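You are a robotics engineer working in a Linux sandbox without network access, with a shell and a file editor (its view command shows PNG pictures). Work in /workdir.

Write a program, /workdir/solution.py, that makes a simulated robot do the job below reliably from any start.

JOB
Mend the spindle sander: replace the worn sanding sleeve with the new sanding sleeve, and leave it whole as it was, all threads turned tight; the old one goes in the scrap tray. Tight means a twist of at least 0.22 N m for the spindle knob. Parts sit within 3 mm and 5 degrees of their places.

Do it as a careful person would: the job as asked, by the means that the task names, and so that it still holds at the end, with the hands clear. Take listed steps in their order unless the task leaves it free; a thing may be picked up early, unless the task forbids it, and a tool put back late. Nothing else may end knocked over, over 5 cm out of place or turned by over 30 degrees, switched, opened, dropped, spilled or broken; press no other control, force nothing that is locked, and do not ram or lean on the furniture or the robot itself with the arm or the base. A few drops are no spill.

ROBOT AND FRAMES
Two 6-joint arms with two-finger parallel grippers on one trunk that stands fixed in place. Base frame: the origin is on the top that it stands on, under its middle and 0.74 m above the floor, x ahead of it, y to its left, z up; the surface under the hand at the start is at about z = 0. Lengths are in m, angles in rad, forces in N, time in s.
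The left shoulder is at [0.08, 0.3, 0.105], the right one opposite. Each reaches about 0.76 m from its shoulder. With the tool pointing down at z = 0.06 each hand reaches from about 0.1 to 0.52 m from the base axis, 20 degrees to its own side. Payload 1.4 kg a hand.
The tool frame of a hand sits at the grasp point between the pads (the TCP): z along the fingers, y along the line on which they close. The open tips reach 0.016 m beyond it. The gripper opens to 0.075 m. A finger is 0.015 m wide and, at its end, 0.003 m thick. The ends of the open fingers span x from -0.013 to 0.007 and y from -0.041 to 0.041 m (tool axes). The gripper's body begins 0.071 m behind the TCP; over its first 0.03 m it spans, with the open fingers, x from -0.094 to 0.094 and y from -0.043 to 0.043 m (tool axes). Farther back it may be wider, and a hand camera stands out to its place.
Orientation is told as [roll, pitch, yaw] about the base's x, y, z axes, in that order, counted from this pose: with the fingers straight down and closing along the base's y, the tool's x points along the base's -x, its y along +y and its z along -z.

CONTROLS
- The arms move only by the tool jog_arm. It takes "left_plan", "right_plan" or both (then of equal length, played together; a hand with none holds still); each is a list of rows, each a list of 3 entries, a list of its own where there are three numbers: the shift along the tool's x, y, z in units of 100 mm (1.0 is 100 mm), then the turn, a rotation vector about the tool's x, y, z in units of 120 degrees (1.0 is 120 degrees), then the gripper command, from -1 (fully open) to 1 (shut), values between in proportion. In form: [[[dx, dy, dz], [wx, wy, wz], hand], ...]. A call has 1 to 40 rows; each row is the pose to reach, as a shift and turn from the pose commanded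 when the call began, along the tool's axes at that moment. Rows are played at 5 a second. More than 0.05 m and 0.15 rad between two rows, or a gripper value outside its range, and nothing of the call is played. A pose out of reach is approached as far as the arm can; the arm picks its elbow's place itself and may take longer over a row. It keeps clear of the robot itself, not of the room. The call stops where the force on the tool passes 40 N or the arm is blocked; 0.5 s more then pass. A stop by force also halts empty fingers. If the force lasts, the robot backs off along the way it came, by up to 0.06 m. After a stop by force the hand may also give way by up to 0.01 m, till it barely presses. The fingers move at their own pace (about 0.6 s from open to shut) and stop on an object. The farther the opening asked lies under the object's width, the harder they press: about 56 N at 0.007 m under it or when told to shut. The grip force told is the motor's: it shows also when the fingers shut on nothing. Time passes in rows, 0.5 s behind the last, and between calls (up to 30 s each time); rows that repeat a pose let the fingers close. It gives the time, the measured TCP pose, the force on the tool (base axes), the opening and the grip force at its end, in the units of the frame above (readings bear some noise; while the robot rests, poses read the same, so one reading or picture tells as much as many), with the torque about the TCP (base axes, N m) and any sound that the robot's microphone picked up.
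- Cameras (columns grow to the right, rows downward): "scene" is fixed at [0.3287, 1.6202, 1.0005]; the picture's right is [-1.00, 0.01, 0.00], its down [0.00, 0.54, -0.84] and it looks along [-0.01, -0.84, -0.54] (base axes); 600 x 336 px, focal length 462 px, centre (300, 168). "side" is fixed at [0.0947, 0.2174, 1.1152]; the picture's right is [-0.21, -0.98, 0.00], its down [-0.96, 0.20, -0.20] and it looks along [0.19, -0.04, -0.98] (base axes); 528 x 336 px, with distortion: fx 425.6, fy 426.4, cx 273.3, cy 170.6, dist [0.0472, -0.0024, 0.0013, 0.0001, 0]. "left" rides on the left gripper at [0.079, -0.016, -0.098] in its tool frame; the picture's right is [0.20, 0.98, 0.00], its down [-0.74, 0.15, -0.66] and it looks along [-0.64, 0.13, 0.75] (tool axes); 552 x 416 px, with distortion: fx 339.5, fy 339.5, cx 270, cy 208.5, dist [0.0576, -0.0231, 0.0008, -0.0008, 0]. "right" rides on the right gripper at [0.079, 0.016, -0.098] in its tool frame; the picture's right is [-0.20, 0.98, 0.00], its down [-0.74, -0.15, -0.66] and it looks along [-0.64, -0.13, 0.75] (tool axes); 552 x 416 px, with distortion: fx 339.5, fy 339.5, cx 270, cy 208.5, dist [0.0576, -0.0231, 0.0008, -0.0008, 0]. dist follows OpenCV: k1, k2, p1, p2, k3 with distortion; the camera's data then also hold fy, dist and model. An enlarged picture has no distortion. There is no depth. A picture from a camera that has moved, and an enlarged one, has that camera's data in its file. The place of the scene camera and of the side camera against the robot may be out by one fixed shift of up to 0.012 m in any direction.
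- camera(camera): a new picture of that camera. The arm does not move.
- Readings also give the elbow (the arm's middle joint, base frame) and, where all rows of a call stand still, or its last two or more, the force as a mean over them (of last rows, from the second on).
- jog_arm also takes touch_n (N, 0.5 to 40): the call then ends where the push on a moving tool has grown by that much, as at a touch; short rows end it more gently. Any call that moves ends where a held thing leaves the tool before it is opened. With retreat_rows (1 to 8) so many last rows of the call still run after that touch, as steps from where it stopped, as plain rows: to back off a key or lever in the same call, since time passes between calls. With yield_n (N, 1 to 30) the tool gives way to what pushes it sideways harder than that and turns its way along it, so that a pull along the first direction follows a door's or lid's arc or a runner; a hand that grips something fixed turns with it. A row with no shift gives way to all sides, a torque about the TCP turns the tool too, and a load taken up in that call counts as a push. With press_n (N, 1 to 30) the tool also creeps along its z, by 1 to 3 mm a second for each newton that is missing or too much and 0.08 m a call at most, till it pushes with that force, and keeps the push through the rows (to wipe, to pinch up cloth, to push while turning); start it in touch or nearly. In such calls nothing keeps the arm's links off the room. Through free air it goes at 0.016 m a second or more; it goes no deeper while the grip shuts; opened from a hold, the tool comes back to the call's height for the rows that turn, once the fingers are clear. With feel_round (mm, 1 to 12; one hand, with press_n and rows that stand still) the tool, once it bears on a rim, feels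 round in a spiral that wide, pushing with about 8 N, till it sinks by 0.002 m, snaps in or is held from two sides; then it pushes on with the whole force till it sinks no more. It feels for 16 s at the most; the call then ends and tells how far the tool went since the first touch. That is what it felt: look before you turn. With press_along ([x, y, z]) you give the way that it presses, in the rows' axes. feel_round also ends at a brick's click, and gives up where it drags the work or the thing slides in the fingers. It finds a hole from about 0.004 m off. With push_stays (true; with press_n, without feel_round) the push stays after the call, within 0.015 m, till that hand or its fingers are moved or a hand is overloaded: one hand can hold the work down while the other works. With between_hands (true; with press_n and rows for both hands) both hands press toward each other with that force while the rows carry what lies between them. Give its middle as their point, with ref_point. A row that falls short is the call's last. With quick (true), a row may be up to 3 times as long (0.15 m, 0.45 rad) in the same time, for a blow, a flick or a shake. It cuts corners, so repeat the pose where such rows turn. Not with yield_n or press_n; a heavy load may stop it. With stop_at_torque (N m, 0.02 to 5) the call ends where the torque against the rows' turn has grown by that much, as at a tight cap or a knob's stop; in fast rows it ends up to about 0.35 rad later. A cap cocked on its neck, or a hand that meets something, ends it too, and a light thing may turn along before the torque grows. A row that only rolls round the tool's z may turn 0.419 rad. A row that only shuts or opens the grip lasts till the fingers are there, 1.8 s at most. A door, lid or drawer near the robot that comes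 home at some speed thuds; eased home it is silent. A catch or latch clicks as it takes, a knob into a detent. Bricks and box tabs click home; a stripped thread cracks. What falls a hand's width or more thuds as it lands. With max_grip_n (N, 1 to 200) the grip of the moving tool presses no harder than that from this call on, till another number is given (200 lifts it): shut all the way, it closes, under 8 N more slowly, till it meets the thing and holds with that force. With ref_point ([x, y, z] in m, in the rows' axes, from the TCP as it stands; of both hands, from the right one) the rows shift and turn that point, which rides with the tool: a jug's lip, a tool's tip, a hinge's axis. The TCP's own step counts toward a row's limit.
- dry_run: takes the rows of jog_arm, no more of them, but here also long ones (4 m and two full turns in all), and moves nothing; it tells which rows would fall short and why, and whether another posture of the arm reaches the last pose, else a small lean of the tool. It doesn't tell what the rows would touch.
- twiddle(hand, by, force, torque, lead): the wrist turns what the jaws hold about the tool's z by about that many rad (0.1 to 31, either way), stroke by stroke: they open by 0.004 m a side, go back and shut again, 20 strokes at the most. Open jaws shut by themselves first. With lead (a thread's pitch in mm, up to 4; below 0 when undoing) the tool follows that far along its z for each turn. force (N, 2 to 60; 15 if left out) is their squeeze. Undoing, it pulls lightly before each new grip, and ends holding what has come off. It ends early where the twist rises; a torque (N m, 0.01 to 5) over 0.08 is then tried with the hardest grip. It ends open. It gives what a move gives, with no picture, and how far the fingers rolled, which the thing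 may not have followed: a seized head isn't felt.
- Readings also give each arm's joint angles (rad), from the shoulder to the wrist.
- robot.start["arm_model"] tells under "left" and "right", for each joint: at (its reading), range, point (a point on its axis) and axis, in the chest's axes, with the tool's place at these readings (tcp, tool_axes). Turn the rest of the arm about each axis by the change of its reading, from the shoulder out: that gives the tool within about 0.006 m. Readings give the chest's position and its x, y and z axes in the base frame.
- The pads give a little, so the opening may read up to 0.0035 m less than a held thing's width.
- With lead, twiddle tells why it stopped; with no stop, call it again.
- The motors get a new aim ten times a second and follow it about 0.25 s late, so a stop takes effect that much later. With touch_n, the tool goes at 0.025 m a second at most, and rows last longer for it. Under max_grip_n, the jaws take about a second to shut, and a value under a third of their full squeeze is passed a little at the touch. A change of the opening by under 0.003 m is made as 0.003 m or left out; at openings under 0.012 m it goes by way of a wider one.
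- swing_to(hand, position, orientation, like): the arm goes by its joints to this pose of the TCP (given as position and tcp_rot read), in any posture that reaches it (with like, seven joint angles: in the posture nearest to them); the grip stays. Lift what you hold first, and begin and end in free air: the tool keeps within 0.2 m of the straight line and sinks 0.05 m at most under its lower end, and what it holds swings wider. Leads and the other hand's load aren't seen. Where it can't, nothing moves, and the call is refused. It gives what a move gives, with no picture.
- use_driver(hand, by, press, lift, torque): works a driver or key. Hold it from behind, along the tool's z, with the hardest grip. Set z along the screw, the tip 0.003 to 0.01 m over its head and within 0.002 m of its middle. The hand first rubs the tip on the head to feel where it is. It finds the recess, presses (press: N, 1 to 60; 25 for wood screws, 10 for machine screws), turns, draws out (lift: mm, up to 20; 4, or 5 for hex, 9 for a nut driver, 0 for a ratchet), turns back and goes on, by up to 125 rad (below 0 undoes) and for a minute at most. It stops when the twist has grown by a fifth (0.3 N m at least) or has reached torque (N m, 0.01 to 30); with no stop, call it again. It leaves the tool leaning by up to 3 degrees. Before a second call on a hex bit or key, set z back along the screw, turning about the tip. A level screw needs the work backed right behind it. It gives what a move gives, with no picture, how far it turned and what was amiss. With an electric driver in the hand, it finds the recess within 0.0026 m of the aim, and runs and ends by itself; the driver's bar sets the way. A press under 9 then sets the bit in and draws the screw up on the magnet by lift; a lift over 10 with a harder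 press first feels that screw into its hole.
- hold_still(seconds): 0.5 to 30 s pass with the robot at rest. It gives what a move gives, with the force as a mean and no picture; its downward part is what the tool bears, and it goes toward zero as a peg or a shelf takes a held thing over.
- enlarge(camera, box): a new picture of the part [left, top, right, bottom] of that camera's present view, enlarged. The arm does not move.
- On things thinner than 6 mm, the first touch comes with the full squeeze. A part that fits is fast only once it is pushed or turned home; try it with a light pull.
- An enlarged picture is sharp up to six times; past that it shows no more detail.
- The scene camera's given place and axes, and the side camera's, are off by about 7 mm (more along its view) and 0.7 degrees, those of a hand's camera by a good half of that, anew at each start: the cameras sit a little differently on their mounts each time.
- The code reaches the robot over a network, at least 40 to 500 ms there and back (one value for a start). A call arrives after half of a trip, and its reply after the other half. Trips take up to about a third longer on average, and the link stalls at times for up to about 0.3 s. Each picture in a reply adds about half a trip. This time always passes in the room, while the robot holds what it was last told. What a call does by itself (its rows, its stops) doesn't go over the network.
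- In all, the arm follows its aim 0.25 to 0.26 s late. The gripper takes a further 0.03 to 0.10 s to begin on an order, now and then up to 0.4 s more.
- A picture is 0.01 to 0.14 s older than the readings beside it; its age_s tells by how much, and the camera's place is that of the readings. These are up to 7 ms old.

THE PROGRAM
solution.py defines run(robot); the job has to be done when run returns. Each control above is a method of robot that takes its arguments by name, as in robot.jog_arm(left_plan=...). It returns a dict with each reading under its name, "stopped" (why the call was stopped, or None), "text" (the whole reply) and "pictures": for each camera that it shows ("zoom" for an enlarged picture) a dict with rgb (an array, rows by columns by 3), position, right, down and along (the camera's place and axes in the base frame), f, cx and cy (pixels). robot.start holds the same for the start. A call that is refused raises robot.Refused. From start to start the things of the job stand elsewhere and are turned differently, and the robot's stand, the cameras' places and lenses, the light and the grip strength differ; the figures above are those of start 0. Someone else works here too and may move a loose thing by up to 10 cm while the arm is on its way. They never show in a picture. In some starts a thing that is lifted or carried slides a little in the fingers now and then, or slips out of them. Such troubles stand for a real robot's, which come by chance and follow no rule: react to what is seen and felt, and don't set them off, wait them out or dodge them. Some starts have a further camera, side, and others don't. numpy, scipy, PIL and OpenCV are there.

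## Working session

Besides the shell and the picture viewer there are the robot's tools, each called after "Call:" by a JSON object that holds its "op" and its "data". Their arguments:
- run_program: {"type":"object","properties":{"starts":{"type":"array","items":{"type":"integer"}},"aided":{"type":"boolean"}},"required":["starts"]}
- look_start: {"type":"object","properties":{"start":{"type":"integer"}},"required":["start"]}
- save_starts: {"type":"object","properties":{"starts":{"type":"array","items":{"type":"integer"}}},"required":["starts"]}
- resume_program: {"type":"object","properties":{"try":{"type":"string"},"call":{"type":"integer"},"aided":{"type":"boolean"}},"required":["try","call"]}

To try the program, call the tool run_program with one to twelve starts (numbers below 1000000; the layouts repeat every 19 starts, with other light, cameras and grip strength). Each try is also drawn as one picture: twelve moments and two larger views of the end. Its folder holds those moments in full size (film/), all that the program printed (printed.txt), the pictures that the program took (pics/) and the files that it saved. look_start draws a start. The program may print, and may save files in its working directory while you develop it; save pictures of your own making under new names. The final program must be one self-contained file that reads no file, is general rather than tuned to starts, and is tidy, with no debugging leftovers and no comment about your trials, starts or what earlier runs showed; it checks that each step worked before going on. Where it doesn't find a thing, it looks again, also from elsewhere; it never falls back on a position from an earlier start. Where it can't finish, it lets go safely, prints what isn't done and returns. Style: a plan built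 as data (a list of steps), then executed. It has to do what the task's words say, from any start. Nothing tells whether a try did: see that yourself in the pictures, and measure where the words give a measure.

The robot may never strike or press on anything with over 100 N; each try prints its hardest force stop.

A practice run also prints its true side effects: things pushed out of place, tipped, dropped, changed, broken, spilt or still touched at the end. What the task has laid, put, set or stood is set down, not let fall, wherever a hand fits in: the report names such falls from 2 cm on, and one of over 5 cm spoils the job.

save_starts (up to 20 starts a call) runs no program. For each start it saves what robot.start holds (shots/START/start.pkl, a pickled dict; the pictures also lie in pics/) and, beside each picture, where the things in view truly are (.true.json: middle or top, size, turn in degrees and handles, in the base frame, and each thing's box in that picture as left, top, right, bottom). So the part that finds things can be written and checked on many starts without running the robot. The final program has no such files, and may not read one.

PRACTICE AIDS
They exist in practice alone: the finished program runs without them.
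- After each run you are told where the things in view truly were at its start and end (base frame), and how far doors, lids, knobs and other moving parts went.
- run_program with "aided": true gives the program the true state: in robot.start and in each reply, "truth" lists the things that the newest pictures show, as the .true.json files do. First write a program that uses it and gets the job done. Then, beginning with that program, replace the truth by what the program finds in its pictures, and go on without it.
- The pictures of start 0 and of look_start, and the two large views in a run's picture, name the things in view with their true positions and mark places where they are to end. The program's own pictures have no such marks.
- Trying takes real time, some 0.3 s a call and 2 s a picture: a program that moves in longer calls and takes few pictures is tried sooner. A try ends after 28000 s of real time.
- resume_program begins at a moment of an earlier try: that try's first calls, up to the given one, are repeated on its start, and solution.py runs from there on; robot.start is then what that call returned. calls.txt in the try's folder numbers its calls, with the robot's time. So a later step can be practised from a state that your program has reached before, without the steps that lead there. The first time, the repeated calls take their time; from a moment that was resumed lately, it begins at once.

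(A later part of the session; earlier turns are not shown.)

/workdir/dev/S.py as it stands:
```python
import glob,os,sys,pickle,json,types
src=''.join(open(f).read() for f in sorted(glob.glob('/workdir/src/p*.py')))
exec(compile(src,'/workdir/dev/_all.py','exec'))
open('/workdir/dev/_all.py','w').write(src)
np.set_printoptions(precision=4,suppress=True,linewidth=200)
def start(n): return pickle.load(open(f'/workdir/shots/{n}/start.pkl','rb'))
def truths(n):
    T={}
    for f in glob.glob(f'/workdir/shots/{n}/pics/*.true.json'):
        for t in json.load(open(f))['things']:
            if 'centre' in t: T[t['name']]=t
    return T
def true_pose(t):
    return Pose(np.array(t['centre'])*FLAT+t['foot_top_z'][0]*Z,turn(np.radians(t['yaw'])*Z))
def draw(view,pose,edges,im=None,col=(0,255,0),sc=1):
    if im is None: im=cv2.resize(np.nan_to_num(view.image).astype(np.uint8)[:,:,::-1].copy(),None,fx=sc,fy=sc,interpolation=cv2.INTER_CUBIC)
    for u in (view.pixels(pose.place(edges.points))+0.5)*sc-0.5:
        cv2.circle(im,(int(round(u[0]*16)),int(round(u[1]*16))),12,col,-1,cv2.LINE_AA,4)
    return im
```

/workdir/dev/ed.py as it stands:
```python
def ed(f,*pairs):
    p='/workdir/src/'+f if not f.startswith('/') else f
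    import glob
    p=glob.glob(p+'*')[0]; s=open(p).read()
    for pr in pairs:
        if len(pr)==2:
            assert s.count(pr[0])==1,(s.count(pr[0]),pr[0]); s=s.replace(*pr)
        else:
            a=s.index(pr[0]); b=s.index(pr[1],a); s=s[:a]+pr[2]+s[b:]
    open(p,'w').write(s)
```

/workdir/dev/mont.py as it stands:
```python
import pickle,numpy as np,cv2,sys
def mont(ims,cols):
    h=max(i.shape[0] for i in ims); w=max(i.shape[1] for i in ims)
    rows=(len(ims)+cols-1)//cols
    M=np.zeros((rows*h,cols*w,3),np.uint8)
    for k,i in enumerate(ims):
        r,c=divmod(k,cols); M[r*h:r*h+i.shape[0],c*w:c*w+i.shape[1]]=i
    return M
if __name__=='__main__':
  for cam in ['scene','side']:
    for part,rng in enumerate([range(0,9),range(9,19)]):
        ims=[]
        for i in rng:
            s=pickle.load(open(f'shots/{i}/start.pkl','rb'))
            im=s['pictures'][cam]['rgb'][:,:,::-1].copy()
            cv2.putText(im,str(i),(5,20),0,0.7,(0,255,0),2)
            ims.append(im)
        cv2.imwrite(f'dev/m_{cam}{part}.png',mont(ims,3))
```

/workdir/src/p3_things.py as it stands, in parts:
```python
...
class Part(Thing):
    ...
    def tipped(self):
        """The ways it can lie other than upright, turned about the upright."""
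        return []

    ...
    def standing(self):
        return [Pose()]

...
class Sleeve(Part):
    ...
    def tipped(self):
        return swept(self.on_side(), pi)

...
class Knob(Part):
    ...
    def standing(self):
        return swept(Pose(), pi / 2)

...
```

```bash
cd /workdir && cd dev && python3 - <<'EOF'
from ed import ed
ed('p3',("        return self.standing() + self.tipped() * self.upset\n","        return self.standing() + (self.tipped() if self.upset else [])\n"))
EOF
cd ..; grep -n -A70 "Done: lay the knob aside" runs/026_start14/debug.txt | cut -c1-180 | head -36; echo ...; grep -n -A60 "Done: put the new sleeve" runs/026_start14/debug.txt | cut -c1-180 | head -50
```

```text
108:Done: lay the knob aside
109-   [173] plan washer right grip [ 0.  0. 13.] tilt 0 from [264.7 -25.1  59. ] roll -0.12 to [ 298.7 -124.7   14. ] roll -0.09
110-   [178] sight right n 201 [ 0.1 -0.4  0.4] [-0.15 -0.02 -0.01]
111-   [178] spindle washer share 0.79 n 66 at [264.3 -25.4  59. ] tilt 0.0 err [-0.4 -0.3  0.1] yaw -90.0 truetilt 0 z [0.059, 0.063]
112-   [178] search washer share 0.25 n 20 at [264.6  -7.4  16.6] tilt 0.1 err [ -0.   17.7 -42.3] yaw -90.0 truetilt 0 z [0.059, 0.063]
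113-   [183] lower left 0.4 lag [0.1 0.2 1.3] miss [ 0.7 -0.6 -0.4]
114-   [184] sight right n 158 [ 0.4  0.1 -0. ] [-0.11  0.02 -0.02]
115-   [184] spindle washer share 0.79 n 68 at [264.4 -25.3  58.7] tilt 0.0 err [-0.3 -0.2 -0.2] yaw -90.0 truetilt 0 z [0.059, 0.063]
116-   [186] closed right on washer 0.0448
117-      STOP 189 stopped in row 5 (right hand): the held thing left the tool; the commanded pose is now the measured one
118-lay the washer aside: the washer slipped out of the fingers
119-   [194] sight right n 208 [-0.4  2.   0.4] [ 0.46 -0.1   0.31]
120-   [194] spindle washer share 0.48 n 25 at [264.9 -24.9  57.2] tilt 0.0 err [-20.3  48.   43.3] yaw -99.0 truetilt 0 z [0.014, 0.018]
121-   [194] search washer share 0.96 n 85 at [285.7 -73.1  13.6] tilt 0.2 err [ 0.5 -0.2 -0.3] yaw -99.0 truetilt 0 z [0.014, 0.018]
122-   [197] sight right n 172 [-1.1 -0.5 -0.1] [-0.22  0.1  -0.21]
123-   [197] search washer share 0.97 n 74 at [285.6 -73.6  14. ] tilt 0.1 err [ 0.5 -0.7  0.1] yaw -99.0 truetilt 0 z [0.014, 0.018]
124-Done: lay the washer aside
125-   [200] plan worn sleeve left grip [ 0.  0. 34.] tilt 0 from [264.7 -25.1   8. ] roll -0.03 to [390.2 259.4   4. ] roll -0.12
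126-   [204] sight left n 145 [ 1.   1.1 -0.7] [0.17 0.21 0.18]
127-   [204] spindle worn sleeve share 0.96 n 130 at [264.4 -24.8   7.7] tilt 0.1 err [-0.3  0.3 -0. ] yaw -90.0 truetilt 0 z [0.008, 0.059]
128-   [204] search worn sleeve share 0.16 n 20 at [281.9 -17.9  14.7] tilt 0.2 err [17.2  7.3  7. ] yaw -90.0 truetilt 0 z [0.008, 0.059]
129-   [212] lower left -0.3 lag [ 1.7  1.9 -0.7] miss [0.3 0.6 0.3]
130-   [213] sight left n 128 [ 0.8 -0.2  0.2] [ 0.07 -0.06  0.07]
131-   [213] spindle worn sleeve share 0.90 n 120 at [264.4 -24.8   7.9] tilt 0.1 err [-0.4  0.3  0.2] yaw -90.0 truetilt 0 z [0.008, 0.059]
132-   [215] closed left on worn sleeve 0.0428
133-   [219] search scrap tray share 0.77 n 45 at [388.2 265.1   3.8] tilt 0.7 err [-1.6  1.7  3.8] yaw -52.0 truetilt 0 z [0.0, 0.04]
134-   [222] hold [-0.5  0.2 35.1] worn sleeve share 0.76 n 67 at [387.5 267.   78. ] tilt 2.3 err [ 1.8  1.5 -1.7] yaw -44.0 truetilt 2 z [0.078, 0.131]
135-   [229] lower left -0.8 lag [1.2 2.4 0.4] miss [-0.5 -0.6  0.8]
136-   [232] lower left 9.9 lag [2.1 1.8 5.1] miss [-0.9  0.2 -9.9]
137-   [236] search worn sleeve share 0.95 n 130 at [388.6 264.7   3.3] tilt 0.3 err [-0.1  0.4 -0.4] yaw -44.0 truetilt 0 z [0.004, 0.055]
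138-   [237] search scrap tray share 0.98 n 61 at [387.7 263.2   3.2] tilt 0.7 err [-2.  -0.3  3.2] yaw -52.0 truetilt 0 z [0.0, 0.04]
139-Done: put the worn sleeve in the scrap tray
140-   [241] plan new sleeve right grip [ 0.  0. 34.] tilt 0 from [455.2 -48.9  -1.8] roll 1.80 to [264.7 -25.1   8. ] roll -0.13
141-   [245] sight right n 102 [-0.1  0.   1. ] [-0.01 -0.15 -0.09]
142-   [245] search new sleeve share 0.99 n 135 at [455.8 -46.4  -0.2] tilt 0.1 err [-0.1 -0.3  0.1] yaw 95.0 truetilt 0 z [0.0, 0.051]
143-   [254] lower left 0.7 lag [-0.2 -0.7 -0.1] miss [-0.1  0.8 -0.7]
...
154:Done: put the new sleeve on the drum
155-   [286] plan washer right grip [ 0.  0. 13.] tilt 0 from [285.7 -73.5  13.8] roll 1.07 to [264.7 -25.1  59. ] roll -0.13
156-   [291] sight right n 172 [-0.9  0.   0.5] [ 0.13 -0.2   0.07]
157-   [291] search washer share 0.97 n 73 at [285.6 -73.5  13.8] tilt 0.2 err [ 0.5 -0.6 -0.1] yaw -99.0 truetilt 0 z [0.014, 0.018]
158-   [297] lower left 2.6 lag [1.4 2.7 7.2] miss [-0.8 -0.5 -2.6]
159-   [298] search washer share 0.90 n 78 at [284.9 -72.9  13.1] tilt 0.4 err [-0.3 -0.  -0.8] yaw -99.0 truetilt 0 z [0.014, 0.018]
160-   [300] closed right on washer 0.0454
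161-   [304] settled [-1.  -0.5 -0.7]
162-   [305] sight right n 165 [ 1.4 -1.  -0.5] [-0.22  0.22 -0.15]
163-put the washer back: the washer lies askew in the fingers
164-   [316] lower left -0.2 lag [-0.7  1.4  0.6] miss [0.6 0.2 0.2]
165-   [320] lower left 10.0 lag [0.3 1.3 8.8] miss [ -0.2  -0.2 -10. ]
166-   [328] spindle washer share 0.00 n 0 at [264.7 -25.1  66. ] tilt 0.0 err [-32.   97.7  52.1] yaw -143.0 truetilt 0 z [0.014, 0.018]
167-   [328] search washer share 1.00 n 74 at [ 295.7 -124.7   12.5] tilt 0.1 err [-1.  -1.9 -1.4] yaw -143.0 truetilt 0 z [0.014, 0.018]
168-   [331] sight right n 162 [-0.6  0.8  1.6] [0.25 0.12 0.32]
169-   [331] search washer share 0.93 n 71 at [ 296.2 -122.6   13.6] tilt 0.2 err [-0.4  0.2 -0.3] yaw -143.0 truetilt 0 z [0.014, 0.018]
170-   [333] plan washer right grip [ 0.  0. 13.] tilt 0 from [ 296.5 -122.4   13.1] roll -0.10 to [264.7 -25.1  59. ] roll -0.13
171-   [336] sight right n 101 [ 0.7  0.6 -0.1] [0.08 0.07 0.09]
172-   [336] search washer share 0.97 n 72 at [ 296.2 -122.6   13.7] tilt 0.1 err [-0.5  0.2 -0.2] yaw -143.0 truetilt 0 z [0.014, 0.018]
173-   [341] lower left 3.2 lag [0.7 0.5 5.5] miss [-0.   0.  -3.2]
174-   [342] search washer share 0.97 n 80 at [ 295.7 -122.3   13.6] tilt 0.1 err [-1.   0.4 -0.3] yaw -143.0 truetilt 0 z [0.014, 0.018]
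175-   [344] closed right on washer 0.0454
176-   [350] settled [0.  0.2 0.6]
177-   [351] sight right n 164 [-0.  -0.9 -0.9] [-0.18 -0.26 -0.34]
178-   [351] hold [ 0.1 -0.  16.3] washer share 0.67 n 55 at [264.8 -26.1  75.1] tilt 0.5 err [ 0.1  0.  -0.8] yaw -128.0 truetilt 0 z [0.075, 0.08]
179-   [354] settled [-0.2 -0.3  0. ]
180-   [360] lower left 0.2 lag [1.7 1.  1.1] miss [-0.4 -0.4 -0.2]
181-   [362] lower left 3.9 lag [2.  0.5 9. ] miss [-0.5  0.3 -3.9]
182-   [366] sight right n 196 [ 0.3 -0.2 -0.1] [-0.12  0.05 -0.05]
183-   [366] spindle washer share 0.82 n 56 at [264.  -25.8  59. ] tilt 0.0 err [-0.7 -0.7  0.1] yaw -128.0 truetilt 0 z [0.059, 0.063]
184-Done: put the washer back
185-   [368] plan knob right grip [ 0.  0. 22.] tilt 0 from [ 233.3 -125.9   15.1] roll 0.28 to [264.7 -25.1  70. ] roll 1.70
186-   [372] sight right n 170 [-0.5  0.1  0.4] [0.17 0.14 0.08]
187-  File "solution.py", line 429, in search
188-    step, rests = max(self.step, 2.5 * view.pixel_size(middle)), self.rests()
189-                                                                 ~~~~~~~~~~^^
190-  File "solution.py", line 504, in rests
191-    return self.standing() + self.tipped() * self.upset
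192-                             ~~~~~~~~~~~~~~^~~~~~~~~~~~
193-TypeError: can't multiply sequence by non-int of type 'numpy.bool'
194-
195-calls 373 pictures 58 cpu 24
```

```bash
cd /workdir/dev && cat ov.py && python3 ov.py 026_start14 "n in (305,351)" 400
```

```text
from S import *
from mont import mont
TH={'sander':Sander('s',RED,None),'scrap tray':Tray('t',YELLOW,None),'new sleeve':Sleeve('n',RED,None),'worn sleeve':Sleeve('w',-LIGHT,None),'washer':Washer('w',GREY,None),'knob':Knob('k',-LIGHT,None)}
def load(run):
    L=pickle.load(open(f'/workdir/runs/{run}/log.pkl','rb')); F=pickle.load(open(f'/workdir/runs/{run}/fits.pkl','rb'))
    best={}
    for f in F:
        k=(f[0],f[1],tuple(f[2].round(3)))
        if k not in best or f[6]>best[k][6]: best[k]=f
    out=[]
    for f in best.values():
        n=f[0]
        if L[n][0]!='camera' or L[n][1]['camera'] not in('left','right'): continue
        pic=list(L[n][2]['pictures'].values())[0]
        out.append((n,f[1],View(pic).seen_from(Pose(f[2],f[3])),Pose(f[4],f[5]),f[6]))
    return out
def crop(v,P,th,size=400,half=None,gamma=0.7):
    e=th.edges(P.inverse().place(v.pose.p)); u=v.pixels(P.place(e.points)); c=(u.max(0)+u.min(0))/2; h=half or (u.max(0)-u.min(0)).max()*0.7
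    sc=size/2/h; M=np.array([[sc,0,size/2-sc*c[0]],[0,sc,size/2-sc*c[1]]])
    im=cv2.warpAffine((255*(np.nan_to_num(v.image)/255)**gamma).astype(np.uint8)[:,:,::-1].copy(),M,(size,size),flags=cv2.INTER_CUBIC)
    at,nr,vis,fo=v.find_edges(P,e,3); good=fo&(abs(dot(at-u,nr))<3/3.5)
    for q,g in zip(u@M[:,:2].T+M[:,2],good): cv2.circle(im,(int(q[0]*16),int(q[1]*16)),18,(0,255,0) if g else (255,0,255),-1,cv2.LINE_AA,4)
    return im
if __name__=='__main__':
    ims=[]; size=int(sys.argv[3]) if len(sys.argv)>3 else 400
    for run in sys.argv[1].split(','):
      for n,name,v,P,share in load(run):
        if not eval(sys.argv[2]): continue
        im=crop(v,P,TH[name],size); cv2.putText(im,f'{n} {name} {share:.2f}',(3,14),0,0.5,(0,255,255),1); ims.append(im)
    cv2.imwrite('/workdir/dev/v.png',mont(ims,min(len(ims),1800//size)))Traceback (most recent call last):
  File "/workdir/dev/ov.py", line 3, in <module>
    TH={'sander':Sander('s',RED,None),'scrap tray':Tray('t',YELLOW,None),'new sleeve':Sleeve('n',RED,None),'worn sleeve':Sleeve('w',-LIGHT,None),'washer':Washer('w',GREY,None),'knob':Knob('k',-LIGHT,None)}
                 ~~~~~~^^^^^^^^^^^^^^
TypeError: Thing.__init__() missing 1 required positional argument: 'pure'
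```

View /workdir/dev/v.png

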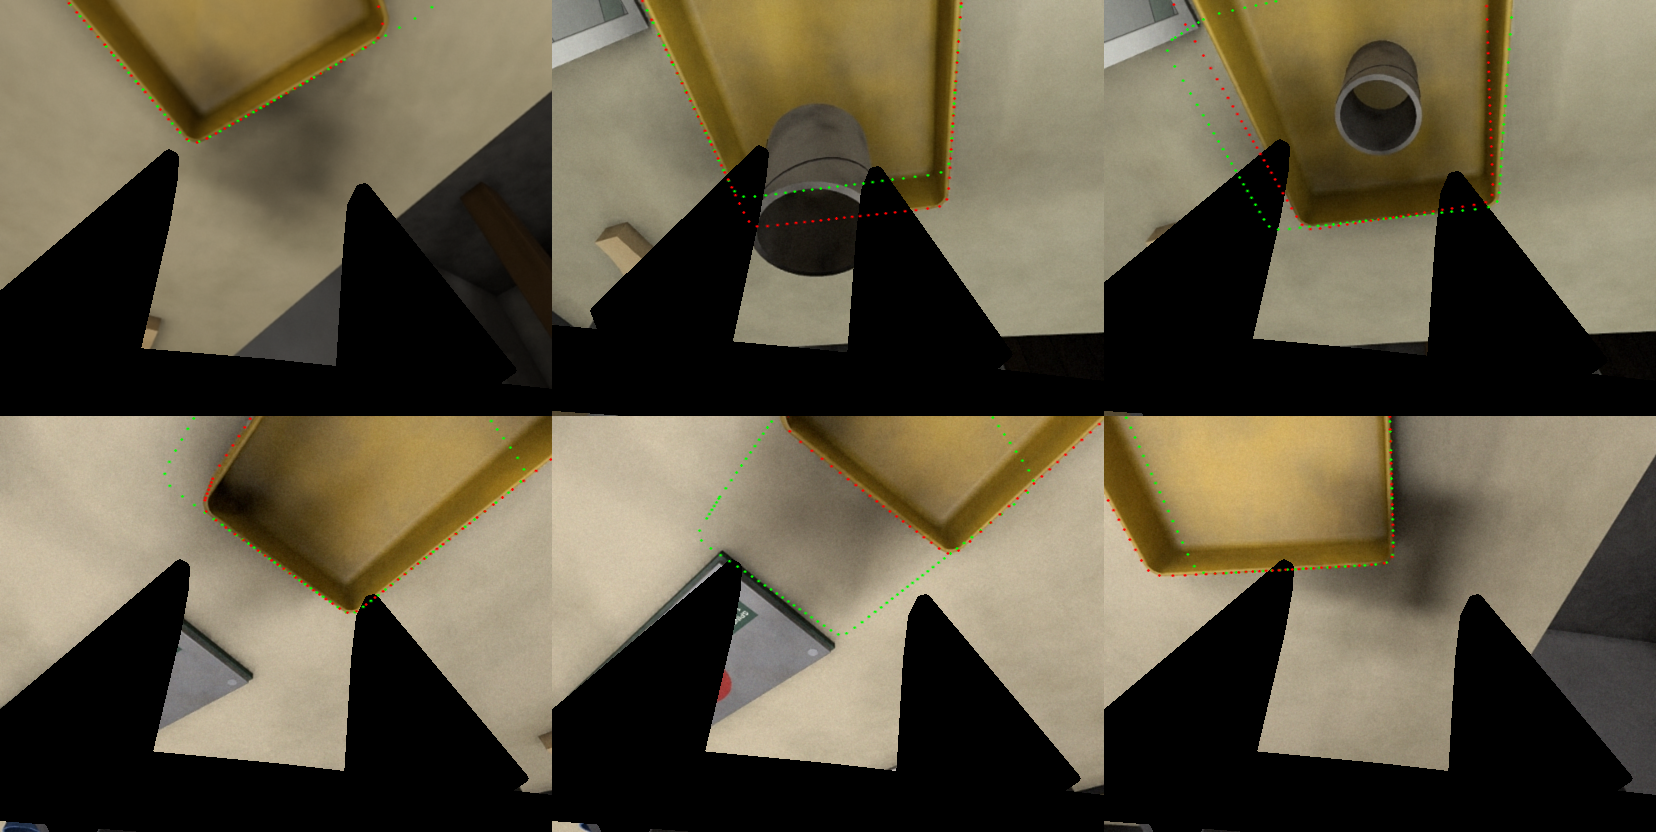

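```bash
cd /workdir; ls; wc -l src/*; cat mk.sh; ls runs | tail -20
```

```text
dev
mk.sh
pics
runs
shots
solution.py
src
start0
  124 src/p1_geometry.py
  227 src/p2_vision.py
  233 src/p3_things.py
  272 src/p4_arm.py
  466 src/p5_job.py
   44 src/p6_plan.py
 1366 total
#!/bin/bash
# usage: mk.sh [final | REPLAY UPTO]
cd /workdir
if [ "$1" = final ]; then cat src/p*.py > solution.py; exit; fi
cat src/p*.py dev/harness.py > solution.py
if [ -n "$1" ]; then echo "REPLAY, UPTO = '$1', $2" >> solution.py; else echo "REPLAY, UPTO = None, 0" >> solution.py; fi
echo "NOSIDE, VERBOSE = ${NOSIDE:-False}, ${VERBOSE:-False}" >> solution.py
022_start6
022_start7
023_start12
023_start3
023_start4
024_start15
025_start0
025_start1
025_start12
025_start13
025_start14
025_start15
025_start16
025_start2
025_start4
025_start6
025_start7
025_start8
026_start14
026_start2
```

```bash
cd /workdir; cat src/p1_geometry.py src/p2_vision.py
```

```text
"""Mend the spindle sander: swap the worn sanding sleeve for the new one.

The fixed cameras give the rough layout. The sander's plate, seen by the hand cameras, is the
reference for all fine work, and it is also the place where parts are parked and handed over.
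"""
import copy
from collections import namedtuple
from itertools import islice, product

import cv2
import numpy as np
from numpy import pi
from numpy.linalg import norm
from scipy.optimize import lsq_linear
from scipy.spatial.transform import Rotation

# ------------------------------------------------------------------------------ geometry

X, Y, Z = np.eye(3)
FLAT = X + Y
DOWN = np.diag([-1.0, 1.0, -1.0])


def turn(vector):
    return Rotation.from_rotvec(vector).as_matrix()


def turn_of(matrix):
    return Rotation.from_matrix(matrix).as_rotvec()


def squared_up(matrix):
    u, _, v = np.linalg.svd(matrix)
    return u @ v


def unit(vectors):
    return vectors / (norm(vectors, axis=-1, keepdims=True) + 1e-12)


def dot(a, b):
    return np.sum(a * b, axis=-1)


def wrap(angle, period=2 * pi):
    return (angle + period / 2) % period - period / 2


def bearing(vector):
    return np.arctan2(vector[1], vector[0])


def heading(angle):
    return np.array([np.cos(angle), np.sin(angle), 0])


def apart(a, b):
    """Distance as seen from above."""
    return norm((a - b) * FLAT, axis=-1)


def tool_axes(yaw, tilt=0.0):
    """Fingers down, turned by yaw, with their tips swung forward by tilt."""
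    return turn(yaw * Z) @ turn(-tilt * Y) @ DOWN


def grid(halves, step):
    """Points that fill a box round the origin."""
    spans = [np.arange(-(half // step), half // step + 1) * step for half in halves]
    return np.stack(np.meshgrid(*spans), -1).reshape(-1, 3)


class Pose:
    def __init__(self, p=(0, 0, 0), R=np.eye(3)):
        self.p, self.R = np.array(p, float), R

    def __matmul__(self, other):
        return Pose(self.place(other.p), self.R @ other.R)

    def __add__(self, shift):
        return Pose(self.p + shift, self.R)

    def inverse(self):
        return Pose(-self.p @ self.R, self.R.T)

    def place(self, points):
        return points @ self.R.T + self.p

    def turned(self, vector, pivot):
        R = turn(vector)
        return Pose(pivot + R @ (self.p - pivot), R @ self.R)

    def nudged(self, change, pivot=None):
        return self.turned(change[3:], self.p if pivot is None else pivot) + change[:3]

    def change_to(self, other):
        return np.r_[other.p - self.p, turn_of(other.R @ self.R.T)]

    def angle_to(self, other):
        return norm(self.change_to(other)[3:])

    def at_height(self, z):
        return Pose(self.p * FLAT + z * Z, self.R)

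    def upright(self):
        return Pose(self.p, turn(bearing(self.R[:, 0]) * Z))


def swept(pose, angle, step=pi / 12):
    """The pose turned about the z axis, in small steps up to that angle."""
    return [Pose(R=turn(yaw * Z)) @ pose for yaw in np.arange(0, angle - 0.01, step)]


def robust_fit(misses, x, spread, noise, outlier=1):
    """A few Gauss-Newton steps that keep x near its spread and ignore misses of many times the noise."""
    for _ in range(3):
        r = misses(x)
        J = np.stack([(misses(x + 1e-4 * step) - r) / 1e-4 for step in np.diag(spread)], 1)
        weight = 1 / (1 + (r / noise / outlier) ** 2) ** 2 / noise ** 2
        normal = J.T @ (J * weight[:, None]) + np.eye(len(x))
        x = x - spread * np.linalg.solve(normal, J.T @ (weight * r) + x / spread)
    return x


# ------------------------------------------------------------------------------ pictures

# How an edge shows: weights of red, green and blue (inside less outside), and of any change.
RED = np.array([1, -1, 0, 0.0])
YELLOW = np.array([0.5, 0.5, -1, 0])
GREY = np.array([-1, 0, 1, 0.0])
GREEN = np.array([-1, 0.5, 0, 0])
LIGHT = np.array([1, 1, 1, 0]) / 3
ANY = np.array([0, 0, 0, 0.58])

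Edges = namedtuple("Edges", "points along outward look")
Fit = namedtuple("Fit", "pose count share")


def joined(groups):
    return Edges(*map(np.concatenate, zip(*groups)))


def chosen(edges, which):
    return Edges(*(column[which] for column in edges))


def thinned(edges, count):
    return chosen(edges, slice(None, None, len(edges.points) // count + 1))


def best_fit(fits):
    return max(fits, key=lambda fit: fit.share, default=Fit(None, 0, 0))


def contrast(change, look):
    return dot(change, look[..., :3]) + look[..., 3] * norm(change, axis=-1)


def mean_seen(table):
    """The mean of each row's known values; a row with few of them counts for less."""
    return np.nansum(table, 1) / np.maximum(np.isfinite(table).sum(1), 0.6 * table.shape[1] + 1e-9)


class View:
    """A picture with its camera. Pixels that show nothing of use are NaN."""

    def __init__(self, picture):
        self.image = picture["rgb"].astype(np.float32)
        axes = np.c_[picture["right"], picture["down"], picture["along"]]
        self.pose = Pose(picture["position"], squared_up(axes))
        self.focal = np.array([picture["f"], picture.get("fy", picture["f"])])
        self.centre = np.array([picture["cx"], picture["cy"]]) - 0.5
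        self.distortion = np.array(picture.get("dist", np.zeros(5)), float)
        self.size = np.array(self.image.shape[1::-1])
        self.light = np.log(np.median(self.image[::4, ::4, 1]) + 8)
        self.maps = {}

    def seen_from(self, pose):
        view = copy.copy(self)
        view.pose = pose
        return view

    def pixels(self, points):
        d = (points - self.pose.p) @ self.pose.R
        x, y = (np.clip(d[..., i] / np.maximum(d[..., 2], 1e-3), -1.6, 1.6) for i in (0, 1))
        k1, k2, p1, p2, k3 = self.distortion
        r = np.minimum(x * x + y * y, 1.5)
        u = x * k + 2 * p1 * x * y + p2 * (r + 2 * x * x)
        v = y * k + 2 * p2 * x * y + p1 * (r + 2 * y * y)
        return np.stack([u, v], -1) * self.focal + self.centre

    def colours(self, pixels):
        """Interpolated colours at a table (rows, columns, 2) of pixels."""
        return cv2.remap(self.image, pixels.astype(np.float32), None, cv2.INTER_LINEAR,
                         borderMode=cv2.BORDER_CONSTANT, borderValue=(np.nan,) * 3)

    def tones(self, points):
        """Logarithms of the colours at any number of points, which exposure only shifts."""
        pixels = self.pixels(points).reshape(-1, 2)
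        table = np.resize(pixels, (len(pixels) // 1000 + 1, 1000, 2))
        colours = self.colours(table).reshape(-1, 3)[:len(pixels)]
        return np.log(colours + 8).reshape(points.shape)

    def blank(self, points):
        """Hides what lies within the hull of these points."""
        hull = cv2.convexHull(np.round(self.pixels(points)).astype(np.int32))
        cv2.fillConvexPoly(self.image, hull, (np.nan,) * 3)
        cv2.polylines(self.image, [hull], True, (np.nan,) * 3, 5)

    def eye(self, pose):
        """Where the camera is in a thing's frame."""
        return pose.inverse().place(self.pose.p)

    def pixel_size(self, point):
        return norm(point - self.pose.p) / self.focal[0]

    def ridges(self, slack):
        """For eight directions, how clearly a sharp edge runs that way within so many pixels, from 0 to 1."""
        if not self.maps:
            dy, dx = np.nan_to_num(np.gradient(cv2.GaussianBlur(self.image, (5, 5), 1.0), axis=(0, 1)))
            slopes = [norm(dy * c - dx * s, axis=2) for c, s, _ in ring(1.0, 16)[:8].astype(np.float32)]
            grain = np.median(slopes[0][slopes[0] > 0])
            self.maps["sharp"] = [np.clip((slope - cv2.GaussianBlur(slope, (0, 0), 2.5)) / grain - 0.3, 0, 1)
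                                  * np.clip(2 - 4 * slopes[i - 4] / (slope + 1e-6), 0, 1)
                                  for i, slope in enumerate(slopes)]
        if slack not in self.maps:
            disc = cv2.getStructuringElement(cv2.MORPH_ELLIPSE, (2 * slack + 1,) * 2)
            maps = [cv2.dilate(sharp, disc) + 0 * self.image[..., 0] for sharp in self.maps["sharp"]]
            self.maps[slack] = np.pad(maps, ((0, 0), (1, 1), (1, 1)), constant_values=np.nan)
        return self.maps[slack]

    def edge_scores(self, edges, pose, shifts, slack=1):
        """How well sharp edges of the picture follow a model's, for each of many shifts of the model."""
        points = pose.place(edges.points) + shifts[:, None]
        at = self.pixels(points)
        along = self.pixels(points + 1e-4 * edges.along @ pose.R.T) - at
        column, row = np.clip(np.rint(at) + 1, 0, self.size + 1).astype(int).T
        return mean_seen(self.ridges(slack)[np.rint(bearing(along.T) * 8 / pi).astype(int) % 8, row, column].T)

    def colour_scores(self, edges, pose, shifts, band):
        """How well the colours on the two sides of an outline suit it, for each of many shifts."""
        inside, outside = (self.tones(pose.place(edges.points + side * edges.outward) + shifts[:, None])
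                           for side in (-band, band))
        return mean_seen(np.clip(contrast(inside - outside, edges.look), -0.5, 1))

    def find_edges(self, pose, edges, reach):
        """Looks across each edge: where it is, its normal and whether it was found."""
        at = self.pixels(pose.place(edges.points))
        along = unit(self.pixels(pose.place(edges.points + 1e-4 * edges.along)) - at)
        normal = along[:, ::-1] * [-1, 1]
        outward = self.pixels(pose.place(edges.points + 1e-4 * edges.outward)) - at
        normal *= np.sign(dot(normal, outward))[:, None]
        offsets = np.arange(-reach - 2, reach + 2.01, 0.5)
        line = at[:, None] + offsets[:, None] * normal[:, None]
        profile = sum(self.colours(line + side * along[:, None]) for side in (-1, 0, 1)) / 3
        step = contrast(profile[:, :-4] - profile[:, 4:], edges.look[:, None])
        offsets, rows = offsets[2:-2], np.arange(len(at))
        visible = np.isfinite(step[:, len(offsets) // 2])
        step = np.nan_to_num(step)
        best = np.argmax((step * np.exp(-0.5 * (offsets / reach) ** 2))[:, 1:-1], 1) + 1
        for _ in range(2):
            best += (step[rows, best + 1] > step[rows, best]) * 1 - (step[rows, best - 1] > step[rows, best])
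            best = np.clip(best, 1, len(offsets) - 2)
        before, peak, after = (step[rows, best + i] for i in (-1, 0, 1))
        bend = np.minimum(before - 2 * peak + after, -1e-6)
        offset = offsets[best] + 0.25 * np.clip((before - after) / bend, -1, 1)
        found = visible & (peak > 4) & (peak >= before) & (peak >= after)
        return at + offset[:, None] * normal, normal, found

    def snap(self, model, pose, spread, reaches, pivot=None):
        """Moves a model, whose edges depend on the eye's place, onto the picture's edges."""
        change = np.zeros(6)
        for reach in reaches:
            now = pose.nudged(change, pivot)
            edges = model(self.eye(now))
            at, normal, found = self.find_edges(now, edges, reach)
            at, normal, points = at[found], normal[found], edges.points[found]

            def misses(x):
                return dot(self.pixels(pose.nudged(x, pivot).place(points)) - at, normal)

            change = robust_fit(misses, change, np.array(spread), reach / 3)
        count, pose = int(np.sum(abs(misses(change)) < reaches[-1] / 3.5)), pose.nudged(change, pivot)
        return Fit(pose, count, self.edge_scores(edges, pose, np.zeros((1, 3)))[0])


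# ------------------------------------------------------------------------------ shapes

def ring(radius, count, z=0.0):
    """Points round the z axis; the radius may be a function of the angle."""
    angle = np.arange(count) * 2 * pi / count
    radius = radius(angle) if callable(radius) else radius
    return np.c_[radius * np.cos(angle), radius * np.sin(angle), np.full(count, z)]


def oblong(half, count):
    """A rectangle with rounded corners."""
    return ring(lambda angle: norm([np.cos(angle) / half[0], np.sin(angle) / half[1]], 20, 0) ** -1, count)


def circle_edges(centre, radius, count, look):
    outward = ring(1.0, count)
    return Edges(centre + radius * outward, np.cross(Z, outward), outward, np.tile(look, (count, 1)))


def line_edges(a, b, outward, count, look):
    a, b = np.array(a), np.array(b)
    points = np.linspace(a, b, count + 2)[1:-1]
    return Edges(points, *(np.tile(v, (count, 1)) for v in (unit(b - a), outward, look)))


class Solid:
    """Upright prisms, each (outline, bottom, top), as edge points between two faces."""

    def __init__(self, *prisms):
        rows = []
        for outline, bottom, top in prisms:
            ahead = unit(np.roll(outline, -1, 0) - outline)
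            behind = np.roll(ahead, 1, 0)
            along, up = unit(ahead + behind), np.tile(Z, (len(outline), 1))
            side = np.cross(along, Z)
            rows += [(outline + top * Z, along, side, up), (outline + bottom * Z, along, side, -up)]
            levels = int(np.clip((top - bottom) / np.median(norm(np.diff(outline, axis=0), axis=1)), 1, 12))
            for z in bottom + (np.arange(levels) + 0.5) / levels * (top - bottom):
                rows.append((outline + z * Z, up, np.cross(ahead, Z), np.cross(behind, Z)))
        self.prisms = prisms
        self.points, self.along, *self.faces = map(np.concatenate, zip(*rows))
        self.outward = unit(sum(self.faces))

    def contains(self, points):
        inside = np.zeros(points.shape[:-1], bool)
        angle = np.arctan2(points[..., 1], points[..., 0])
        for outline, bottom, top in self.prisms:
            radius = np.interp(angle, bearing(outline.T), norm(outline, axis=1), period=2 * pi)
            inside |= (apart(points, 0) < radius) & (bottom < points[..., 2]) & (points[..., 2] < top)
        return inside

    def outline(self, eye, look):
        """The edges that stand against the background."""
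        edges = Edges(self.points, self.along, self.outward, np.tile(look, (len(self.points), 1)))
        first, second = (dot(face, eye - self.points) > 0 for face in self.faces)
        edges = chosen(edges, first != second)
        sight = unit(eye - edges.points)
        across = unit(np.cross(edges.along, sight))
        across *= np.sign(dot(across, edges.outward))[:, None]
        steps = np.linspace(-0.04, 0.04, 41)[:, None, None]
        covered = self.contains(edges.points + 0.0006 * across + steps * sight).any(0)
        return chosen(edges._replace(outward=across), ~covered)
```

```bash
cd /workdir; cat src/p3_things.py
```

```text
# ------------------------------------------------------------------------------ things

PLATE_TOP, PLATE_HALF = 0.014, (0.0659, 0.1359)
DRUM_TOP, ROD_TOP = 0.059, 0.073
TRAY_FLOOR, TRAY_RIM, TRAY_HALF = 0.004, 0.04, (0.0825, 0.0675)
PITCH = 0.00125


def plate_edges(eye):
    """The red ring, green label, screws and rim of the sander's plate, round the spindle's foot."""
    top = PLATE_TOP * Z
    label = np.array([[-0.038, 0.05, 0], [-0.012, 0.05, 0], [-0.012, 0.12, 0], [-0.038, 0.12, 0]]) + top
    groups = [circle_edges(top, 0.042, 72, RED)]
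    groups += [line_edges(label[i], label[(i + 1) % 4], outward, count, GREEN)
               for i, (outward, count) in enumerate([(-Y, 6), (X, 14), (Y, 6), (-X, 14)])]
    groups += [circle_edges(top + [x, y, 0], 0.0048, 12, LIGHT)
               for x, y in product((-0.0541, 0.0541), (-0.1243, 0.1243))]
    for outward, along in ((X, Y), (-X, Y), (Y, X), (-Y, X)):
        out, length = (abs(axis[:2] @ PLATE_HALF) for axis in (outward, along))
        rims = [(out, PLATE_TOP), (out + 0.0041, 0.0064), (out + 0.0041, 0.001)]
        out, z = max(rims, key=lambda rim: (rim[0] - eye @ outward) / (eye[2] - rim[1]))
        middle = out * outward + z * Z
        groups.append(line_edges(middle - length * along, middle + length * along, outward,
                                 round(length * 300), GREY))
    return joined(groups)


class Thing:
    """Something to find. Its frame lies in the middle of its foot, z up its axis.

    Its look tells how it stands out. Its tint bounds the logarithms of red over green, of blue over
    green, and of green over the picture's usual green; pure is the share of its face that must keep to them.
    """
    step = 0.004            # of the search grid
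    enough = 0.5            # the share of its edges that must show
    pose = None             # where it was last seen

    def __init__(self, name, look, tint, pure):
        self.name, self.look, self.tint, self.pure = name, look, tint, pure
        self.body = self.solid(48)

    def edges(self, eye):
        return self.body.outline(eye, self.look + 0.4 * ANY)

    def rests(self):
        """The ways it can lie on a level top, with its middle over the origin."""
        return [Pose()]

    def tinted(self, view, fit):
        """The fit, or none of it where the colours are wrong."""
        edges = self.body.outline(view.eye(fit.pose), self.look)
        inside = [edges.points - depth * edges.outward for depth in (0.001, 0.003, 0.006)]
        tones = view.tones(fit.pose.place(np.concatenate(inside)))
        red, green, blue = tones[np.isfinite(tones[:, 0])].T
        tints, (low, high) = np.c_[red - green, blue - green, green - view.light], np.transpose(self.tint)
        right = np.all((low < tints) & (tints < high), axis=1)
        return fit if right.sum() > self.pure * max(len(right), 30) else fit._replace(share=0)

    def fit(self, view, pose, spread):
        """Fits it to the picture; the spread tells how far each of its six freedoms may be out."""
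        pixels = max(spread[:3]) / view.pixel_size(pose.p)
        reaches = [reach for reach in (20, 13, 8, 5) if reach < 2 * pixels] + [3, 3]
        return self.tinted(view, view.snap(self.edges, pose, spread, reaches))

    def refine(self, view, pose):
        """Slides and turns it on its support till it fits."""
        return self.fit(view, pose, [self.step, self.step, 0.002, 0.01, 0.01, 0.15])

    def scores(self, view, rest, places, step):
        """How much each of some places close together looks as if it lay there."""
        middle = rest + places.mean(0)
        eye, pixel = view.eye(middle), view.pixel_size(middle.p)
        return (view.edge_scores(thinned(self.edges(eye), 48), rest, places, round(0.6 * step / pixel))
                + view.colour_scores(thinned(self.body.outline(eye, self.look), 20), rest, places, 0.6 * step) / 2)

    def search(self, view, middle, half, level):
        """The best fit anywhere in a square; level gives the height of the support at a place, or NaN."""
        step, rests = max(self.step, 2.5 * view.pixel_size(middle)), self.rests()
        places = middle * FLAT + grid((half + step / 2, half + step / 2, 0), step)
        places[:, 2] = level(places)
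        places = places[np.all(abs(view.pixels(places) - view.size / 2) < view.size * 0.6, axis=1)]
        patches = np.rint(3 * unit(places - view.pose.p)) @ [1, 10, 100]
        scores = np.zeros((len(rests), len(places)))
        for (row, rest), patch in product(enumerate(rests), set(patches)):
            scores[row, patches == patch] = self.scores(view, rest, places[patches == patch], step)
        fits = []
        for _ in range(min(8, scores.size)):
            row, column = np.unravel_index(np.argmax(scores), scores.shape)
            fits.append(self.refine(view, rests[row] + places[column]))
            near = apart(places, places[column]) < 3 * step
            scores[:, near] -= 0.03
            scores[row, near] = -1
        return best_fit(fits)


class Sander(Thing):
    """Sought by the red ring on its plate."""
    radius, enough = 0.042, 0.45

    def solid(self, count):
        return Solid((ring(self.radius, count), PLATE_TOP - 0.001, PLATE_TOP))

    def edges(self, eye):
        return plate_edges(eye)

    def scores(self, view, rest, places, step):
        return view.colour_scores(circle_edges(PLATE_TOP * Z, self.radius, 24, RED), rest, places, 0.6 * step)

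    def refine(self, view, pose):
        plate = Solid((oblong(PLATE_HALF, 48), 0, PLATE_TOP))
        best = max((rest + pose.p for rest in swept(Pose(), pi, 0.05)), key=lambda pose: view.colour_scores(
            plate.outline(view.eye(pose), GREY), pose, np.zeros((1, 3)), 0.008)[0])
        return best_fit(self.fit(view, best @ end, [0.02, 0.02, 0.01, 0.06, 0.06, 0.1])
                        for end in swept(Pose(), 2 * pi, pi))


class Tray(Thing):
    radius, step, enough = 0.1, 0.012, 0.4

    def solid(self, count):
        return Solid((oblong(TRAY_HALF, 2 * count), 0, TRAY_RIM))

    def rests(self):
        return swept(Pose(), pi)


class Part(Thing):
    """A part of the spindle. Its foot meets the spindle at the height mouth and goes down to seat.

    Each of its holds is a height over its foot, a tilt of the tool and how far beyond the TCP it is gripped.
    """
    grips_round = 24        # how many ways round its axis it offers the same grip
    reversible = True       # whether its two ends are alike
    upset = False           # whether it may have tipped over
    fallen = False          # whether it came to its place by slipping out of the fingers

    def fit(self, view, pose, spread):
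        """Tries all turns and shifts within the spread first, as shadows would lead a fit from afar astray."""
        shifts, starts = grid(spread[:3], 0.00099), []
        for change in grid(spread[3:], 0.12):
            start = pose.turned(change, self.middle(pose))
            scores = view.edge_scores(self.edges(view.eye(start)), start, shifts)
            scores -= 0.04 * (norm(shifts / spread[:3], axis=1) + norm(change / spread[3:]))
            starts.append(Fit(start + shifts[np.argmax(scores)], 0, scores.max()))
        spread = np.minimum(spread, np.repeat([0.002, 0.06], 3))
        return self.tinted(view, view.snap(self.edges, best_fit(starts).pose, spread, (4, 3, 3)))

    def tipped(self):
        """The ways it can lie other than upright, turned about the upright."""
        return []

    def rests(self):
        return self.standing() + (self.tipped() if self.upset else [])

    def standing(self):
        return [Pose()]

    def on_side(self):
        return Pose([-self.height / 2, 0, self.flank], turn(pi / 2 * Y))

    def alike(self, pose):
        """Its other frames, which leave it just where it is."""
        ends = [pose] + [pose @ Pose(self.height * Z, DOWN)] * self.reversible
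        return [end @ Pose(R=turn(2 * pi * i / self.grips_round * Z)) for end in ends for i in range(self.grips_round)]

    def middle(self, pose):
        return pose.place(self.height / 2 * Z)

    def span(self, pose):
        """The heights of its lowest and highest points."""
        heights = pose.place(self.body.points)[:, 2]
        return heights.min(), heights.max()

    def grip(self, height, tilt, bite):
        """The tool's pose, in the part's frame, when it grips the part."""
        axes = tool_axes(0, tilt)
        return Pose(height * Z - bite * axes[:, 2], axes)


class Sleeve(Part):
    radius, flank, bore, height = 0.022, 0.022, 0.0193, 0.0506
    mouth, seat = DRUM_TOP, 0.008
    width, force, enough = 0.0416, 15, 0.6
    holds = [*product((0.034, 0.052), (0, 0.2, 0.4, -0.3, 0.6, -0.5), [0]), (0.036, 0.9, 0), (0.036, -0.75, 0)]

    def solid(self, count):
        return Solid((ring(self.radius, count), 0, self.height))

    def tipped(self):
        return swept(self.on_side(), pi)

    def edges(self, eye):
        end = self.height * Z * (eye[2] > self.height / 2)
        rim = circle_edges(end, self.radius, 48, LIGHT)
        rim = chosen(rim, dot(rim.outward, eye - rim.points) > 0)
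        opening = [rim, circle_edges(end, self.bore, 48, -LIGHT)] * (not 0 < eye[2] < self.height)
        return joined([self.body.outline(eye, ANY)] + opening)


class Washer(Part):
    radius, bore, height = 0.0234, 0.0044, 0.0042
    mouth, seat = ROD_TOP, DRUM_TOP
    width, force, enough = 0.045, 35, 0.57
    holds = list(product([0], (0, 0.2, -0.2, 0.4), [0.013]))

    def solid(self, count):
        return Solid((ring(self.radius, max(count, 20)), 0, self.height))

    def edges(self, eye):
        rim = circle_edges(self.height * Z, self.radius, 48, ANY)
        rim = chosen(rim, dot(rim.outward, eye - rim.points) > 0)
        return joined([self.body.outline(eye, ANY), rim, circle_edges(self.height * Z, self.bore, 20, ANY)])


class Knob(Part):
    radius, flank, hub, neck, height = 0.02, 0.0158, 0.009, 0.0164, 0.0265
    mouth, seat, tight = ROD_TOP, 0.07, 0.063
    width, force, enough = 0.031, 30, 0.5
    holds = [*product([0.022], (0, 0.2, 0.4, -0.3), [0]),
             *product([0.0215], (0.8, -0.8, 0.7, -0.7, pi / 2, -pi / 2, pi - 0.8, 0.8 - pi), [0.007])]
    grips_round, reversible = 4, False

    def solid(self, count):
        star = ring(lambda angle: 0.0165 - 0.0032 * np.cos(4 * angle), max(count, 16))
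        return Solid((star, self.neck, self.height), (ring(self.hub, count * 2 // 3), 0, self.neck))

    def standing(self):
        return swept(Pose(), pi / 2)

    def tipped(self):
        return swept(self.on_side(), 2 * pi) + swept(Pose(self.height * Z, DOWN), pi / 2)
```

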